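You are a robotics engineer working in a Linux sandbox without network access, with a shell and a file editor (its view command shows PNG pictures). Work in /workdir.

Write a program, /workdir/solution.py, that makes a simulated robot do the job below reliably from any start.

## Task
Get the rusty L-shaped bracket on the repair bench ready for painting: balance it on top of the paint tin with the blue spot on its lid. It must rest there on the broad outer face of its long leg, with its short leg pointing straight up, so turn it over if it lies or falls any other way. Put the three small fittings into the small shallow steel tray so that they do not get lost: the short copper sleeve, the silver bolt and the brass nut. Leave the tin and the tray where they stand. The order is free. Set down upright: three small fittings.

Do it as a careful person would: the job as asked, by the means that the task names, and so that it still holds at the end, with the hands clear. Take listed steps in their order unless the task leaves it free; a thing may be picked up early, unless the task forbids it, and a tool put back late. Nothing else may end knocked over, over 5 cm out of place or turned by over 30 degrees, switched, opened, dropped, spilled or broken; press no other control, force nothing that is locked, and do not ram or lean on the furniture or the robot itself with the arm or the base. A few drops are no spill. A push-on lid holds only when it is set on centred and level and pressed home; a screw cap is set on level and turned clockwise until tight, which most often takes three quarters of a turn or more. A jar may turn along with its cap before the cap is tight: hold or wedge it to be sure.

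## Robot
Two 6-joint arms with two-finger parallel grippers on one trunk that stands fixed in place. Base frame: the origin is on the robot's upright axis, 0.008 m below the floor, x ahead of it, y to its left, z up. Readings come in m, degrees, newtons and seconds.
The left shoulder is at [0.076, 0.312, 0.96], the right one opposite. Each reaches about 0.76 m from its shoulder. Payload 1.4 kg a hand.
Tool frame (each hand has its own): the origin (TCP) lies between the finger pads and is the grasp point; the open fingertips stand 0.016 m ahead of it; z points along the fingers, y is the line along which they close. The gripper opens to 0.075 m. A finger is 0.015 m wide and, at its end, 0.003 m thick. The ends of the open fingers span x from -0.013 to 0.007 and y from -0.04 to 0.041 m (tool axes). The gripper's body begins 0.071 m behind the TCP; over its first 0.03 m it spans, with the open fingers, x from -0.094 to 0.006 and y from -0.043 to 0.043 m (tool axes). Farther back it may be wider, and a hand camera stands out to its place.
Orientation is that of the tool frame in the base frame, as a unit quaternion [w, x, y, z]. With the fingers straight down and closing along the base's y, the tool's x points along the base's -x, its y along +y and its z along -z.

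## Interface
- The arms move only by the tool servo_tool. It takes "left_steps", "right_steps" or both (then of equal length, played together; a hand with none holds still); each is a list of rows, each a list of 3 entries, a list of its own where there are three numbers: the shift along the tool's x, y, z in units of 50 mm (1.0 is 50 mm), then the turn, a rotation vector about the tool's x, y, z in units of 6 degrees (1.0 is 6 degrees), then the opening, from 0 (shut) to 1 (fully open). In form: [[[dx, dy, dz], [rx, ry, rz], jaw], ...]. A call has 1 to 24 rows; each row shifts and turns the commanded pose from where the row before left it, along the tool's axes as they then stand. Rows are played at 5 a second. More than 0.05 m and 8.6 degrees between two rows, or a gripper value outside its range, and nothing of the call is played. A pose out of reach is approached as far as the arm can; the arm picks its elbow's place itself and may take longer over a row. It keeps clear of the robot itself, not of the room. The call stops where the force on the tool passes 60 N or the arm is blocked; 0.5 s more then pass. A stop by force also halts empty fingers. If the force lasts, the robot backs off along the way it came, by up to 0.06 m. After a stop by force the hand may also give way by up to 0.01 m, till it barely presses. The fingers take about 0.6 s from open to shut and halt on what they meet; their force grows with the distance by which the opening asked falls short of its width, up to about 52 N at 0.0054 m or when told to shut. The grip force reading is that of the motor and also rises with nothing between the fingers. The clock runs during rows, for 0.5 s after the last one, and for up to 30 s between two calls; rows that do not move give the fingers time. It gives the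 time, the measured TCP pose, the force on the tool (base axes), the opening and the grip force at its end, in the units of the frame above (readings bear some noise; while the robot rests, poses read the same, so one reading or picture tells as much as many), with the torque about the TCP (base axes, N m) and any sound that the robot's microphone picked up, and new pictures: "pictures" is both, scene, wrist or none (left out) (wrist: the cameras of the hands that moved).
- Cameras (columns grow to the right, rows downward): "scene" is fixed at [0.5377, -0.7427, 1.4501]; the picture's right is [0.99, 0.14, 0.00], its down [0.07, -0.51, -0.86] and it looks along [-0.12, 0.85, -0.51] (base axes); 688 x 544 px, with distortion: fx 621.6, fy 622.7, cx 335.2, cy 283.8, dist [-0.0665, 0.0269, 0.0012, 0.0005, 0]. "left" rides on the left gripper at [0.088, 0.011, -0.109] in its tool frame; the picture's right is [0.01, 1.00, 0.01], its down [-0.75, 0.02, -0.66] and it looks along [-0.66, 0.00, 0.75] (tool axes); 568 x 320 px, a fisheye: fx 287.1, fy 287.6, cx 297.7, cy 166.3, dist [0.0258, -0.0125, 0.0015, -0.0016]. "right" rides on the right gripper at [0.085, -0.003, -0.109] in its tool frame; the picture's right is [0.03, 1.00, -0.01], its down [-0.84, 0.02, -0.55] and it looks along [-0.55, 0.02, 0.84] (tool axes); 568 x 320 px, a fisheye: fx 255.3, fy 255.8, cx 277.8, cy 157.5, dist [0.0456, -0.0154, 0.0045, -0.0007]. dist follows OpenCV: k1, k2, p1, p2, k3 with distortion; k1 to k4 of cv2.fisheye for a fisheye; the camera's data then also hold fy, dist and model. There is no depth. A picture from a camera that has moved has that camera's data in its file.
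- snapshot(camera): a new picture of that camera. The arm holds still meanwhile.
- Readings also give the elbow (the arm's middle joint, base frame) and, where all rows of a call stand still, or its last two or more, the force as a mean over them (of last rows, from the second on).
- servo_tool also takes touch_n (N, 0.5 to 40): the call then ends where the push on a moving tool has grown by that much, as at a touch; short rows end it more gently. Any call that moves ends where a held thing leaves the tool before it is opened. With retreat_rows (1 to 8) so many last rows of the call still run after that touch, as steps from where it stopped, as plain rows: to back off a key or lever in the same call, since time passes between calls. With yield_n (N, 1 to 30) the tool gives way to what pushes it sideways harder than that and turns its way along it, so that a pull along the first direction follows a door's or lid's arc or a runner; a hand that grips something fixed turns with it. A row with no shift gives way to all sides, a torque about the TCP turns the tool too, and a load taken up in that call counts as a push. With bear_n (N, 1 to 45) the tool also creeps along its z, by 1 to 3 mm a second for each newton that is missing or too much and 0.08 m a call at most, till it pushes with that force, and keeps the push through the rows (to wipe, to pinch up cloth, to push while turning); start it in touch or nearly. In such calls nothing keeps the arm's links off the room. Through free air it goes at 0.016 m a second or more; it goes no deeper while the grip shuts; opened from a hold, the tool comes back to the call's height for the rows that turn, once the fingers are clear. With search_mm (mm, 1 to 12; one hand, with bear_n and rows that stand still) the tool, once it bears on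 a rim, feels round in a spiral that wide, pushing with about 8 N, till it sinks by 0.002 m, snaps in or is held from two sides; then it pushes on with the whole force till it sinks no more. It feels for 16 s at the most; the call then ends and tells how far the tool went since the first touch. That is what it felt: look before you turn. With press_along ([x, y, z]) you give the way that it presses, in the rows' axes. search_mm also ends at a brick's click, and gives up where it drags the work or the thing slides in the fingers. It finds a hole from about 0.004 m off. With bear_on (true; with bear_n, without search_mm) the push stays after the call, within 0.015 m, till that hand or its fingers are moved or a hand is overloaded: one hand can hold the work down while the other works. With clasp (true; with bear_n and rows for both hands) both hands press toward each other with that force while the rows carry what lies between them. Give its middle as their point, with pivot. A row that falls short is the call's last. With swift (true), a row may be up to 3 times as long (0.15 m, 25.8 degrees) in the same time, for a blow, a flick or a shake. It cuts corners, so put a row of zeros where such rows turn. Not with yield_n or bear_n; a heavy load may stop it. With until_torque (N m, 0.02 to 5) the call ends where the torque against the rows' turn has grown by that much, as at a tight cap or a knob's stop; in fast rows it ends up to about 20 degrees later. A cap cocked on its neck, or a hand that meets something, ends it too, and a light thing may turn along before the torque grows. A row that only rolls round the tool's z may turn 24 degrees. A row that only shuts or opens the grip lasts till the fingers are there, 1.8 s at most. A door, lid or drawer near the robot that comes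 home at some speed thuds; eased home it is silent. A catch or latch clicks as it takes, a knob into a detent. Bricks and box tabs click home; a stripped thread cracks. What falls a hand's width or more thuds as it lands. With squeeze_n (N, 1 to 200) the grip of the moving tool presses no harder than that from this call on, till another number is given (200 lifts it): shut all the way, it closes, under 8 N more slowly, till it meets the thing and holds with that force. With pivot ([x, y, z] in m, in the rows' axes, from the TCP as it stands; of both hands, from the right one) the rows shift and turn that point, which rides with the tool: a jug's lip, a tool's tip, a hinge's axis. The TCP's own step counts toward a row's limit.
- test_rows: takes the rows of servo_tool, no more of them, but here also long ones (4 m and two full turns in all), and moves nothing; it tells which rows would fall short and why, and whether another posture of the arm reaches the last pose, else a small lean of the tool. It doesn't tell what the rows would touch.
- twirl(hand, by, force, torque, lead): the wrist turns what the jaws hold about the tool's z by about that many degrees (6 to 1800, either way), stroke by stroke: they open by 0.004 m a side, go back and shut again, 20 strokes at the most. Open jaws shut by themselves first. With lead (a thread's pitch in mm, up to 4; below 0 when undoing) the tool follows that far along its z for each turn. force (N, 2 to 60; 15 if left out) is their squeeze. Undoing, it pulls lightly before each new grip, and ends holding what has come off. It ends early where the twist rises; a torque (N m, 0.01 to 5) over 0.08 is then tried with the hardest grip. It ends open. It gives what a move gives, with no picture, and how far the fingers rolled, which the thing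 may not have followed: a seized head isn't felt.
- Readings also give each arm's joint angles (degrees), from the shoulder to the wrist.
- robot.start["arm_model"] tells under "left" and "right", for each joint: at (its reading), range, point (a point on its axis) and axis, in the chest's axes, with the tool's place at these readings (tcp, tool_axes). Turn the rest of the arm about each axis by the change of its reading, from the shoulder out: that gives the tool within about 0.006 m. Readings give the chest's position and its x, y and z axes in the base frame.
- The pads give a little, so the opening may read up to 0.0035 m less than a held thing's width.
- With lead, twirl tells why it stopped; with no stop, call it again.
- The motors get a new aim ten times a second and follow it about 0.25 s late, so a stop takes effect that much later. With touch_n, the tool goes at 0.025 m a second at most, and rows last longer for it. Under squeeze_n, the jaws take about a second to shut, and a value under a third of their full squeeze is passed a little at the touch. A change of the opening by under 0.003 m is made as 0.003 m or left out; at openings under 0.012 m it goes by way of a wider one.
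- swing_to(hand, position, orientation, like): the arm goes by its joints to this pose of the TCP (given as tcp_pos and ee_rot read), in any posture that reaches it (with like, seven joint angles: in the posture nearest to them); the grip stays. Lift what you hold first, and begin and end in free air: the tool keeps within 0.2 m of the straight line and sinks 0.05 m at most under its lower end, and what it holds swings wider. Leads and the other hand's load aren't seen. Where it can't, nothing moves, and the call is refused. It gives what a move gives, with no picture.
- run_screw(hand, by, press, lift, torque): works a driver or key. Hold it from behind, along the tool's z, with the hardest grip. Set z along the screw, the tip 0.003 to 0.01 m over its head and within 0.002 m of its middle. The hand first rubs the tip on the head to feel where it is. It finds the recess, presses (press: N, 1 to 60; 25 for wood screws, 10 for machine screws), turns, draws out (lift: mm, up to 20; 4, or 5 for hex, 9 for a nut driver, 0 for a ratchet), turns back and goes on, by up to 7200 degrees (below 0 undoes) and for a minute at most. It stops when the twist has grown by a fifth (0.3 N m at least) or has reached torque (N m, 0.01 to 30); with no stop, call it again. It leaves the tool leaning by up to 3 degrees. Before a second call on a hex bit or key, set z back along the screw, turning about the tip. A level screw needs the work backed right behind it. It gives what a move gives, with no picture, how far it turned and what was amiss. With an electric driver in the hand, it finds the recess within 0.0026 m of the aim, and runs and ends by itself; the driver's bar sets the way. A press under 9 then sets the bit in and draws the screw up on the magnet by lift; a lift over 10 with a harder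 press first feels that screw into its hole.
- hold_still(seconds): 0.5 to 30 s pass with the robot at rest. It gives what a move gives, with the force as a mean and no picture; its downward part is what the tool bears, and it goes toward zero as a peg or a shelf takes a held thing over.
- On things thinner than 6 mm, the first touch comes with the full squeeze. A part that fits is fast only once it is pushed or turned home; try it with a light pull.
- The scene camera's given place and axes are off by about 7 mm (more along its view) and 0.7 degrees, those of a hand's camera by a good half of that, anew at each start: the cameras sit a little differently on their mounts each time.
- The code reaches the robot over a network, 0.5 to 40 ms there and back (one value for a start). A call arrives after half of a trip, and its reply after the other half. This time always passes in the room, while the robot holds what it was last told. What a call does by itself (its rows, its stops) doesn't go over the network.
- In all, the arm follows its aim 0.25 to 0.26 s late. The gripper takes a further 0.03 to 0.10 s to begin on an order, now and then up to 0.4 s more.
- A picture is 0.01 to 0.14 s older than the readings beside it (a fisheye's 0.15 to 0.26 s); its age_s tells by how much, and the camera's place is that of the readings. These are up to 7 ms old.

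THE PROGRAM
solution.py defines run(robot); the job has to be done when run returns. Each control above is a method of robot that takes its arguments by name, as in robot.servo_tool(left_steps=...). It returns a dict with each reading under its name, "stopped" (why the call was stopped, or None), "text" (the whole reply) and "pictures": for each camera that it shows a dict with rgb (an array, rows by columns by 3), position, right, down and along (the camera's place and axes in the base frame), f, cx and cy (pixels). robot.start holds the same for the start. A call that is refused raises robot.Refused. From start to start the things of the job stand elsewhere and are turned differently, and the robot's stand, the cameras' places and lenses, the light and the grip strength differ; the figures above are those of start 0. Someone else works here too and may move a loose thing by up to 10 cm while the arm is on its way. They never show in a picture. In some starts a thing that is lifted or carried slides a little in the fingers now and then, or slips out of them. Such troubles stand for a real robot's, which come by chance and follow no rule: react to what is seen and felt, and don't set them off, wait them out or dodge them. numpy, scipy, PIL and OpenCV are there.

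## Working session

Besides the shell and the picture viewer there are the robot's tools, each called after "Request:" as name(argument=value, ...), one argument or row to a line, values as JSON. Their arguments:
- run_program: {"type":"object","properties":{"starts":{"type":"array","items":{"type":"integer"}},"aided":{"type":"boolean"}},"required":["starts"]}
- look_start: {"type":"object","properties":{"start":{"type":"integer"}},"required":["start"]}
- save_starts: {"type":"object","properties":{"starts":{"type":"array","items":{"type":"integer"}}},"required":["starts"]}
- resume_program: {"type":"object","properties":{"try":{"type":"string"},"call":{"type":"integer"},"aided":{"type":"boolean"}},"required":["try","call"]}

Start 0 reads:
time_s: 0.0
left_tcp_pos: [0.2363, 0.4631, 1.0348]
left_ee_rot: [-0.001, -0.003, 1.0, 0.005]
left_ft_force: [0.5, 0.9, 0.0]
left_moment: [0.01, -0.01, 0.02]
left_grip_width: 0.075
left_grasp_force: 0.0
left_joint angles: [-36.2, 1.3, 0.0, 90.8, 87.6, 90.6, -35.9]
left_elbow: [0.0812, 0.3149, 1.2239]
right_tcp_pos: [0.3061, -0.299, 0.8844]
right_ee_rot: [0.002, -0.004, 1.0, 0.003]
right_ft_force: [-0.2, 0.5, 0.0]
right_moment: [0.0, 0.01, -0.03]
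right_grip_width: 0.075
right_grasp_force: 0.1
right_joint angles: [0.1, 7.9, 0.0, 118.4, 53.5, 89.7, -0.3]
right_elbow: [0.1161, -0.3, 1.2221]
chest position: [0.0002, 0.0, 0.96]
chest axes: [[1.0, 0.0, 0.0], [0.0, 1.0, 0.0], [0.0, 0.0, 1.0]]
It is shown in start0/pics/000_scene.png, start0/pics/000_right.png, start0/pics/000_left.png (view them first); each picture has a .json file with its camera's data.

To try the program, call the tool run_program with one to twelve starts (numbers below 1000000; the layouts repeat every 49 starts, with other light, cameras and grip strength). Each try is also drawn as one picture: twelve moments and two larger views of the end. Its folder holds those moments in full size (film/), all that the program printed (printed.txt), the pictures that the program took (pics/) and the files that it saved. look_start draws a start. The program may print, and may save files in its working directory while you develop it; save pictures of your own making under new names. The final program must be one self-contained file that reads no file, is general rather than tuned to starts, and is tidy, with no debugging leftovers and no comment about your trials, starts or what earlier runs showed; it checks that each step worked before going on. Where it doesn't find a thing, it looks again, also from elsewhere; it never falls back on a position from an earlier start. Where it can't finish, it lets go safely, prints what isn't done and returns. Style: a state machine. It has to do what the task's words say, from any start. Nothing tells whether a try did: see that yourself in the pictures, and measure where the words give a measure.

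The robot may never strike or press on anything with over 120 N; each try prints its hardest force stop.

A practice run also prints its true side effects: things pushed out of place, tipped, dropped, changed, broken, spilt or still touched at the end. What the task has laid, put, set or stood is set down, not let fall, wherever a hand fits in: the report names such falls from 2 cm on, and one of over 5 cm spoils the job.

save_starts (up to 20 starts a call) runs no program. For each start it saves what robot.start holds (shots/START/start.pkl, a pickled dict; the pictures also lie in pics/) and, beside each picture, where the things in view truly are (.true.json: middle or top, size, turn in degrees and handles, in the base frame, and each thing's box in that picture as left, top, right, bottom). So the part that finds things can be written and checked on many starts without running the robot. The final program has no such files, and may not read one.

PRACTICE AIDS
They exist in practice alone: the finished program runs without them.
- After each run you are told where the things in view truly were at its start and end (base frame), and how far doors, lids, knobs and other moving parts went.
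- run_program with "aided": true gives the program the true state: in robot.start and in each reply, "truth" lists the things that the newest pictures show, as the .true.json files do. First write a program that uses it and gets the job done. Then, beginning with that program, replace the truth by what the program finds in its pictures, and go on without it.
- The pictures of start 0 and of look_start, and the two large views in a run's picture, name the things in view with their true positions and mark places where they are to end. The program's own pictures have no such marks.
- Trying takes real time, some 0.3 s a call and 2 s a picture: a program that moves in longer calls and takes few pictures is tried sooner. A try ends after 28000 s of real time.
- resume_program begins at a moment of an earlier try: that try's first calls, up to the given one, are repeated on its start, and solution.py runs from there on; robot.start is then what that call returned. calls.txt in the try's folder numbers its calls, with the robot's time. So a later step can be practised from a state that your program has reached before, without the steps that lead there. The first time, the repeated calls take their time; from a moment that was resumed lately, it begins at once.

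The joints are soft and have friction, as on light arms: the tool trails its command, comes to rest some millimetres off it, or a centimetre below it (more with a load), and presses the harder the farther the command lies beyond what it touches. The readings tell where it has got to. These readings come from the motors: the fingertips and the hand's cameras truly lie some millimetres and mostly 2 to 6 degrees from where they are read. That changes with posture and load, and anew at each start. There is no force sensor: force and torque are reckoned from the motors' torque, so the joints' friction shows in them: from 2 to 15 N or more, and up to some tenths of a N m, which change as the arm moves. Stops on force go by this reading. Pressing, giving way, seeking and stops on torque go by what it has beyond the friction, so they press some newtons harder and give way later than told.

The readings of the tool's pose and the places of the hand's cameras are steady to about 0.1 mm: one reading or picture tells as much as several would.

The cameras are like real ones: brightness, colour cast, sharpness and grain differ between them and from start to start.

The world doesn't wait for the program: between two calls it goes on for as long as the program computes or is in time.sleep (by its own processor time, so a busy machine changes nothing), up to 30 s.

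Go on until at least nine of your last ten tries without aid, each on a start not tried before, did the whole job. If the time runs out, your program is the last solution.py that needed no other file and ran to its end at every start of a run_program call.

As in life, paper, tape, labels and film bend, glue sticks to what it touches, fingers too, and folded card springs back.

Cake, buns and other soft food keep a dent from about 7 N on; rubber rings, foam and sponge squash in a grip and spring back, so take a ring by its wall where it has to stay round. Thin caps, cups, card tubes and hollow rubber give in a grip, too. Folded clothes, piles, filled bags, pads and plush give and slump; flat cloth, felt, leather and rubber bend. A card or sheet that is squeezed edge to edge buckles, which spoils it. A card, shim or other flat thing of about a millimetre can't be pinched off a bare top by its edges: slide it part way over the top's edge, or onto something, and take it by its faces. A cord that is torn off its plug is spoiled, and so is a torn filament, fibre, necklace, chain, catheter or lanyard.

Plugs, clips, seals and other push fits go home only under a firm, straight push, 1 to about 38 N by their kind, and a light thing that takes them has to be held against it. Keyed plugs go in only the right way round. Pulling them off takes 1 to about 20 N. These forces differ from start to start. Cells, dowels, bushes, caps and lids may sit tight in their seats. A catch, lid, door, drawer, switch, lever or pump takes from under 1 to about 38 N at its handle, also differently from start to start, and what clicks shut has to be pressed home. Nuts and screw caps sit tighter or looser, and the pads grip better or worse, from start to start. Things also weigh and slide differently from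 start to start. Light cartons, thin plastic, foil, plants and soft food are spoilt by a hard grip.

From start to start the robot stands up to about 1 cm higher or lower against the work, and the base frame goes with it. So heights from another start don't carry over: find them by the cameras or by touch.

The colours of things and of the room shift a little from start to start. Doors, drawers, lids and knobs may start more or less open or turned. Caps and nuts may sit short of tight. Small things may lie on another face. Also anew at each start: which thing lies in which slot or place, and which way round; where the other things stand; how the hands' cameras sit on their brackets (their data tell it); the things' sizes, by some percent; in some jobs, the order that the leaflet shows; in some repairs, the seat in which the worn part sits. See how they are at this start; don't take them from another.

```bash
cd /workdir; ls -laR . | head -50; cat start0/pics/*.json; nproc; free -g; python3 -c "import cv2, scipy, numpy; print(cv2.__version__, scipy.__version__, numpy.__version__)"; pip list 2>/dev/null
```

```text
.:
total 16
drwxr-xr-x  4 agent agent 4096 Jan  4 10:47 .
drwxr-xr-x 22 root  root  4096 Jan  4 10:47 ..
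drwxr-xr-x  2 agent agent 4096 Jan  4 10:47 pics
drwxr-xr-x  3 agent agent 4096 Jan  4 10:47 start0

./pics:
total 8
drwxr-xr-x 2 agent agent 4096 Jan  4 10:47 .
drwxr-xr-x 4 agent agent 4096 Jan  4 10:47 ..

./start0:
total 12
drwxr-xr-x 3 agent agent 4096 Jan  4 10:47 .
drwxr-xr-x 4 agent agent 4096 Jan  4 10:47 ..
drwxr-xr-x 2 agent agent 4096 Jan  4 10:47 pics

./start0/pics:
total 988
drwxr-xr-x 2 agent agent   4096 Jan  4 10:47 .
drwxr-xr-x 3 agent agent   4096 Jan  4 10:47 ..
-rw-r--r-- 1 agent agent    275 Jan  1  1970 000_left.json
-rw-r--r-- 1 agent agent 269847 Jan  1  1970 000_left.png
-rw-r--r-- 1 agent agent    275 Jan  1  1970 000_right.json
-rw-r--r-- 1 agent agent 223677 Jan  1  1970 000_right.png
-rw-r--r-- 1 agent agent    275 Jan  1  1970 000_scene.json
-rw-r--r-- 1 agent agent 492983 Jan  1  1970 000_scene.png
{"position": [0.1479, 0.4712, 1.145], "right": [-0.0191, 0.9998, -0.0026], "down": [0.7495, 0.0161, 0.6619], "along": [0.6618, 0.0107, -0.7496], "f": 287.1, "cx": 297.7, "cy": 166.3, "fy": 287.6, "dist": [0.0258, -0.0125, 0.0015, -0.0016], "model": "fisheye", "age_s": 0.217}{"position": [0.2204, -0.3036, 0.9934], "right": [-0.0376, 0.9992, 0.0149], "down": [0.8337, 0.0231, 0.5518], "along": [0.551, 0.0332, -0.8338], "f": 255.3, "cx": 277.8, "cy": 157.5, "fy": 255.8, "dist": [0.0456, -0.0154, 0.0045, -0.0007], "model": "fisheye", "age_s": 0.183}{"position": [0.5377, -0.7427, 1.4501], "right": [0.9904, 0.138, 0.0], "down": [0.0705, -0.5055, -0.8599], "along": [-0.1187, 0.8517, -0.5104], "f": 621.6, "cx": 335.2, "cy": 283.8, "fy": 622.7, "dist": [-0.0665, 0.0269, 0.0012, 0.0005, 0], "model": "radial", "age_s": 0.049}2
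               total        used        free      shared  buff/cache   available
Mem:               3           0           3           0           0           3
Swap:              0           0           0
4.12.0 1.16.1 2.3.5
```

View /workdir/start0/pics/000_scene.png

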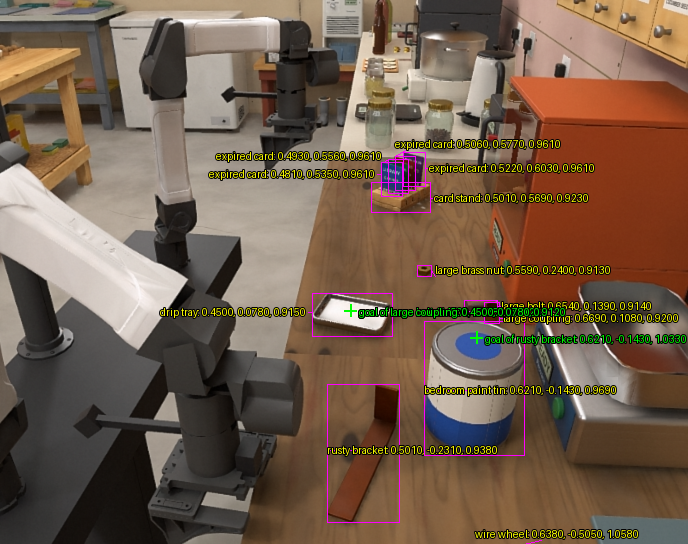

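View /workdir/start0/pics/000_right.png

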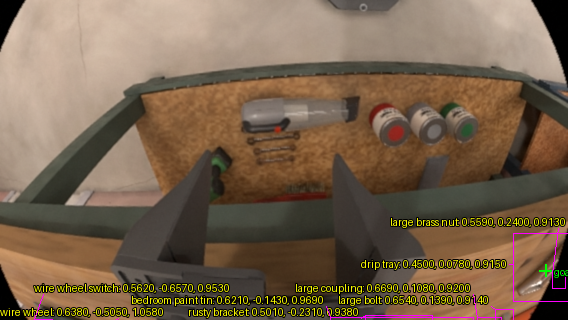

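View /workdir/start0/pics/000_left.png

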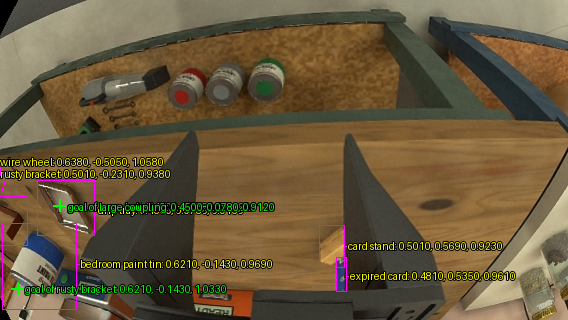

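Request:
save_starts(
  starts=[0,1,2,3,4,5,6,7,8,9,10,11,12,13,14,15,16,17,18,19],
)

```text
shots/0: start.pkl, pics/000_scene.true.json, pics/000_right.true.json, pics/000_left.true.json
shots/1: start.pkl, pics/000_scene.true.json, pics/000_right.true.json, pics/000_left.true.json
shots/2: start.pkl, pics/000_scene.true.json, pics/000_right.true.json, pics/000_left.true.json
shots/3: start.pkl, pics/000_scene.true.json, pics/000_right.true.json, pics/000_left.true.json
shots/4: start.pkl, pics/000_scene.true.json, pics/000_right.true.json, pics/000_left.true.json
shots/5: start.pkl, pics/000_scene.true.json, pics/000_right.true.json, pics/000_left.true.json
shots/6: start.pkl, pics/000_scene.true.json, pics/000_right.true.json, pics/000_left.true.json
shots/7: start.pkl, pics/000_scene.true.json, pics/000_right.true.json, pics/000_left.true.json
shots/8: start.pkl, pics/000_scene.true.json, pics/000_right.true.json, pics/000_left.true.json
shots/9: start.pkl, pics/000_scene.true.json, pics/000_right.true.json, pics/000_left.true.json
shots/10: start.pkl, pics/000_scene.true.json, pics/000_right.true.json, pics/000_left.true.json
shots/11: start.pkl, pics/000_scene.true.json, pics/000_right.true.json, pics/000_left.true.json
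shots/12: start.pkl, pics/000_scene.true.json, pics/000_right.true.json, pics/000_left.true.json
shots/13: start.pkl, pics/000_scene.true.json, pics/000_right.true.json, pics/000_left.true.json
shots/14: start.pkl, pics/000_scene.true.json, pics/000_right.true.json, pics/000_left.true.json
shots/15: start.pkl, pics/000_scene.true.json, pics/000_right.true.json, pics/000_left.true.json
shots/16: start.pkl, pics/000_scene.true.json, pics/000_right.true.json, pics/000_left.true.json
shots/17: start.pkl, pics/000_scene.true.json, pics/000_right.true.json, pics/000_left.true.json
shots/18: start.pkl, pics/000_scene.true.json, pics/000_right.true.json, pics/000_left.true.json
shots/19: start.pkl, pics/000_scene.true.json, pics/000_right.true.json, pics/000_left.true.json
```

```bash
cd /workdir; ls -R shots/0; cat shots/0/pics/000_scene.true.json; python3 -c "
import pickle
d=pickle.load(open('shots/0/start.pkl','rb'))
for k,v in d.items():
    if k=='pictures':
        for c,p in v.items():
            print(c,{a:(b.shape if a=='rgb' else b) for a,b in p.items()})
    else: print(k,repr(v))
"
```

```text
shots/0:
pics
start.pkl

shots/0/pics:
000_left.json
000_left.png
000_left.true.json
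000_right.json
000_right.png
000_right.true.json
000_scene.json
000_scene.png
000_scene.true.json
{"time_s": 0.0, "things": [{"name": "rusty bracket", "centre": [0.501, -0.231, 0.938], "size": [0.16, 0.03, 0.06], "yaw": -104.0, "tilt": 0, "foot_top_z": [0.908, 0.968], "box": [327, 384, 399, 522]}, {"name": "bedroom paint tin", "centre": [0.621, -0.143, 0.969], "size": [0.106, 0.106, 0.122], "yaw": 164.0, "tilt": 0, "foot_top_z": [0.908, 1.03], "box": [424, 321, 524, 455]}, {"name": "large bolt", "centre": [0.654, 0.139, 0.914], "size": [0.054, 0.017, 0.015], "yaw": 21.0, "tilt": 4, "foot_top_z": [0.905, 0.923], "box": [464, 300, 497, 311]}, {"name": "drip tray", "top": [0.45, 0.078, 0.912], "size": [0.108, 0.073], "yaw": -11.0}, {"name": "large brass nut", "centre": [0.559, 0.24, 0.913], "size": [0.024, 0.021, 0.01], "yaw": 140.0, "tilt": 0, "foot_top_z": [0.908, 0.918], "box": [417, 265, 431, 276]}, {"name": "large coupling", "centre": [0.669, 0.108, 0.92], "size": [0.023, 0.023, 0.024], "yaw": -108.0, "tilt": 0, "foot_top_z": [0.908, 0.931], "box": [484, 302, 499, 323]}, {"name": "expired card", "centre": [0.481, 0.535, 0.961], "size": [0.054, 0.001, 0.086], "yaw": -31.0, "tilt": 4, "foot_top_z": [0.918, 1.004], "box": [381, 162, 402, 196]}, {"name": "expired card", "centre": [0.493, 0.556, 0.961], "size": [0.054, 0.001, 0.086], "yaw": -31.0, "tilt": 4, "foot_top_z": [0.918, 1.004], "box": [388, 159, 408, 193]}, {"name": "expired card", "centre": [0.506, 0.577, 0.961], "size": [0.054, 0.001, 0.086], "yaw": -31.0, "tilt": 4, "foot_top_z": [0.918, 1.004], "box": [395, 156, 415, 190]}, {"name": "card stand", "centre": [0.501, 0.569, 0.923], "size": [0.08, 0.12, 0.03], "yaw": -31.0, "tilt": 0, "foot_top_z": [0.908, 0.938], "box": [371, 182, 430, 212]}, {"name": "expired card",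 "centre": [0.522, 0.603, 0.961], "size": [0.054, 0.001, 0.086], "yaw": -31.0, "tilt": 4, "foot_top_z": [0.918, 1.004], "box": [403, 152, 425, 186]}, {"name": "drip tray", "centre": [0.45, 0.078, 0.915], "size": [0.113, 0.079, 0.014], "yaw": -11.0, "tilt": 0, "foot_top_z": [0.908, 0.922], "box": [312, 293, 392, 336]}, {"name": "wire wheel", "centre": [0.638, -0.505, 1.058], "moves": "turns", "axis": [0.07, -1.0, 0.0], "pivot": [0.638, -0.505, 1.058], "now": 0.0, "shut_open": [0.0, 360.0], "box": [475, 555, 608, 574]}, {"name": "wire wheel switch", "centre": [0.562, -0.657, 0.953], "handles": [[0.556, -0.657, 0.95]], "moves": "turns", "axis": [-0.07, 1.0, 0.0], "pivot": [0.573, -0.656, 0.958], "now": -0.0, "shut_open": [0.0, 50.0]}]}stopped None
text 'time_s: 0.0\nleft_tcp_pos: [0.2363, 0.4631, 1.0348]\nleft_ee_rot: [-0.001, -0.003, 1.0, 0.005]\nleft_ft_force: [0.5, 0.9, 0.0]\nleft_moment: [0.01, -0.01, 0.02]\nleft_grip_width: 0.075\nleft_grasp_force: 0.0\nleft_joint angles: [-36.2, 1.3, 0.0, 90.8, 87.6, 90.6, -35.9]\nleft_elbow: [0.0812, 0.3149, 1.2239]\nright_tcp_pos: [0.3061, -0.299, 0.8844]\nright_ee_rot: [0.002, -0.004, 1.0, 0.003]\nright_ft_force: [-0.2, 0.5, 0.0]\nright_moment: [0.0, 0.01, -0.03]\nright_grip_width: 0.075\nright_grasp_force: 0.1\nright_joint angles: [0.1, 7.9, 0.0, 118.4, 53.5, 89.7, -0.3]\nright_elbow: [0.1161, -0.3, 1.2221]\nchest position: [0.0002, 0.0, 0.96]\nchest axes: [[1.0, 0.0, 0.0], [0.0, 1.0, 0.0], [0.0, 0.0, 1.0]]'
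time_s 0.0
left_tcp_pos [0.2363, 0.4631, 1.0348]
left_ee_rot [-0.001, -0.003, 1.0, 0.005]
left_ft_force [0.5, 0.9, 0.0]
left_moment [0.01, -0.01, 0.02]
left_grip_width 0.075
left_grasp_force 0.0
left_joint angles [-36.2, 1.3, 0.0, 90.8, 87.6, 90.6, -35.9]
left_elbow [0.0812, 0.3149, 1.2239]
right_tcp_pos [0.3061, -0.299, 0.8844]
right_ee_rot [0.002, -0.004, 1.0, 0.003]
right_ft_force [-0.2, 0.5, 0.0]
right_moment [0.0, 0.01, -0.03]
right_grip_width 0.075
right_grasp_force 0.1
right_joint angles [0.1, 7.9, 0.0, 118.4, 53.5, 89.7, -0.3]
right_elbow [0.1161, -0.3, 1.2221]
chest position [0.0002, 0.0, 0.96]
chest axes [[1.0, 0.0, 0.0], [0.0, 1.0, 0.0], [0.0, 0.0, 1.0]]
scene {'position': array([ 0.5377, -0.7427,  1.4501]), 'right': array([0.9904, 0.138 , 0.    ]), 'down': array([ 0.0705, -0.5055, -0.8599]), 'along': array([-0.1187,  0.8517, -0.5104]), 'f': 621.6, 'cx': 335.2, 'cy': 283.8, 'fy': 622.7, 'dist': array([-0.0665,  0.0269,  0.0012,  0.0005,  0.    ]), 'model': 'radial', 'age_s': 0.049, 'rgb': (544, 688, 3)}
right {'position': array([ 0.2204, -0.3036,  0.9934]), 'right': array([-0.0376,  0.9992,  0.0149]), 'down': array([0.8337, 0.0231, 0.5518]), 'along': array([ 0.551 ,  0.0332, -0.8338]), 'f': 255.3, 'cx': 277.8, 'cy': 157.5, 'fy': 255.8, 'dist': array([ 0.0456, -0.0154,  0.0045, -0.0007]), 'model': 'fisheye', 'age_s': 0.183, 'rgb': (320, 568, 3)}
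left {'position': array([0.1479, 0.4712, 1.145 ]), 'right': array([-0.0191,  0.9998, -0.0026]), 'down': array([0.7495, 0.0161, 0.6619]), 'along': array([ 0.6618,  0.0107, -0.7496]), 'f': 287.1, 'cx': 297.7, 'cy': 166.3, 'fy': 287.6, 'dist': array([ 0.0258, -0.0125,  0.0015, -0.0016]), 'model': 'fisheye', 'age_s': 0.217, 'rgb': (320, 568, 3)}
arm_model {'left': {'at': [-36.19, 1.31, 0.0, 90.79, 87.61, 90.58, -35.93], 'range': [[-148.0, 173.0], [-88.0, 118.0], [0.0, 0.0], [2.0, 175.0], [-88.0, 88.0], [2.0, 178.0], [-118.0, 118.0]], 'point': [[0.06, 0.3, -0.0409], [0.0762, 0.3118, 0.0], [0.0762, 0.3118, 0.0], [0.081, 0.3154, 0.2639], [0.2804, 0.4612, 0.3149], [0.3126, 0.4848, 0.2411], [0.2806, 0.4619, 0.2056]], 'axis': [[0.0, 0.0, -1.0], [-0.5905, 0.807, 0.0], [0.0, 0.0, 0.0], [-0.5905, 0.807, 0.0], [-0.5905, 0.807, 0.0], [0.807, 0.5905, 0.005], [0.0019, -0.0112, 0.9999]], 'slides': [False, False, False, False, False, False, False], 'tcp': [0.2364, 0.4631, 0.0747], 'tool_axes': [[-1.0, -0.0047, 0.0019], [-0.0046, 0.9999, 0.0112], [-0.0019, 0.0112, -0.9999]]}, 'right': {'at': [0.08, 7.89, 0.0, 118.42, 53.46, 89.68, -0.31], 'range': [[-148.0, 173.0], [-88.0, 118.0], [0.0, 0.0], [2.0, 175.0], [-88.0, 88.0], [2.0, 178.0], [-118.0, 118.0]], 'point': [[0.06, -0.3, -0.0409], [0.08, -0.2999, 0.0], [0.08, -0.2999, 0.0], [0.1162, -0.2999, 0.2615], [0.3492, -0.2996, 0.1648], [0.389, -0.2996, 0.0909], [0.3496, -0.2994, 0.0555]], 'axis': [[0.0, 0.0, 1.0], [-0.0014, 1.0, 0.0], [0.0, 0.0, 0.0], [-0.0014, 1.0, 0.0], [-0.0014, 1.0, 0.0], [-1.0, -0.0014, -0.004], [0.004, 0.0056, -1.0]], 'slides': [False, False, False, False, False, False, False], 'tcp': [0.3061, -0.299, -0.0757], 'tool_axes': [[-1.0, -0.0068, -0.004], [-0.0068, 1.0, 0.0056], [0.004, 0.0056, -1.0]]}}
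```

Request:
save_starts(
  starts=[20,21,22,23,24,25,26,27,28,29,30,31,32,33,34,35,36,37,38,39],
)

```text
shots/20: start.pkl, pics/000_scene.true.json, pics/000_right.true.json, pics/000_left.true.json
shots/21: start.pkl, pics/000_scene.true.json, pics/000_right.true.json, pics/000_left.true.json
shots/22: start.pkl, pics/000_scene.true.json, pics/000_right.true.json, pics/000_left.true.json
shots/23: start.pkl, pics/000_scene.true.json, pics/000_right.true.json, pics/000_left.true.json
shots/24: start.pkl, pics/000_scene.true.json, pics/000_right.true.json, pics/000_left.true.json
shots/25: start.pkl, pics/000_scene.true.json, pics/000_right.true.json, pics/000_left.true.json
shots/26: start.pkl, pics/000_scene.true.json, pics/000_right.true.json, pics/000_left.true.json
shots/27: start.pkl, pics/000_scene.true.json, pics/000_right.true.json, pics/000_left.true.json
shots/28: start.pkl, pics/000_scene.true.json, pics/000_right.true.json, pics/000_left.true.json
shots/29: start.pkl, pics/000_scene.true.json, pics/000_right.true.json, pics/000_left.true.json
shots/30: start.pkl, pics/000_scene.true.json, pics/000_right.true.json, pics/000_left.true.json
shots/31: start.pkl, pics/000_scene.true.json, pics/000_right.true.json, pics/000_left.true.json
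shots/32: start.pkl, pics/000_scene.true.json, pics/000_right.true.json, pics/000_left.true.json
shots/33: start.pkl, pics/000_scene.true.json, pics/000_right.true.json, pics/000_left.true.json
shots/34: start.pkl, pics/000_scene.true.json, pics/000_right.true.json, pics/000_left.true.json
shots/35: start.pkl, pics/000_scene.true.json, pics/000_right.true.json, pics/000_left.true.json
shots/36: start.pkl, pics/000_scene.true.json, pics/000_right.true.json, pics/000_left.true.json
shots/37: start.pkl, pics/000_scene.true.json, pics/000_right.true.json, pics/000_left.true.json
shots/38: start.pkl, pics/000_scene.true.json, pics/000_right.true.json, pics/000_left.true.json
shots/39: start.pkl, pics/000_scene.true.json, pics/000_right.true.json, pics/000_left.true.json
```

Request:
save_starts(
  starts=[40,41,42,43,44,45,46,47,48,49,50,51,52,53,54,55,56,57,58,59],
)

```text
shots/40: start.pkl, pics/000_scene.true.json, pics/000_right.true.json, pics/000_left.true.json
shots/41: start.pkl, pics/000_scene.true.json, pics/000_right.true.json, pics/000_left.true.json
shots/42: start.pkl, pics/000_scene.true.json, pics/000_right.true.json, pics/000_left.true.json
shots/43: start.pkl, pics/000_scene.true.json, pics/000_right.true.json, pics/000_left.true.json
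shots/44: start.pkl, pics/000_scene.true.json, pics/000_right.true.json, pics/000_left.true.json
shots/45: start.pkl, pics/000_scene.true.json, pics/000_right.true.json, pics/000_left.true.json
shots/46: start.pkl, pics/000_scene.true.json, pics/000_right.true.json, pics/000_left.true.json
shots/47: start.pkl, pics/000_scene.true.json, pics/000_right.true.json, pics/000_left.true.json
shots/48: start.pkl, pics/000_scene.true.json, pics/000_right.true.json, pics/000_left.true.json
shots/49: start.pkl, pics/000_scene.true.json, pics/000_right.true.json, pics/000_left.true.json
shots/50: start.pkl, pics/000_scene.true.json, pics/000_right.true.json, pics/000_left.true.json
shots/51: start.pkl, pics/000_scene.true.json, pics/000_right.true.json, pics/000_left.true.json
shots/52: start.pkl, pics/000_scene.true.json, pics/000_right.true.json, pics/000_left.true.json
shots/53: start.pkl, pics/000_scene.true.json, pics/000_right.true.json, pics/000_left.true.json
shots/54: start.pkl, pics/000_scene.true.json, pics/000_right.true.json, pics/000_left.true.json
shots/55: start.pkl, pics/000_scene.true.json, pics/000_right.true.json, pics/000_left.true.json
shots/56: start.pkl, pics/000_scene.true.json, pics/000_right.true.json, pics/000_left.true.json
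shots/57: start.pkl, pics/000_scene.true.json, pics/000_right.true.json, pics/000_left.true.json
shots/58: start.pkl, pics/000_scene.true.json, pics/000_right.true.json, pics/000_left.true.json
shots/59: start.pkl, pics/000_scene.true.json, pics/000_right.true.json, pics/000_left.true.json
```

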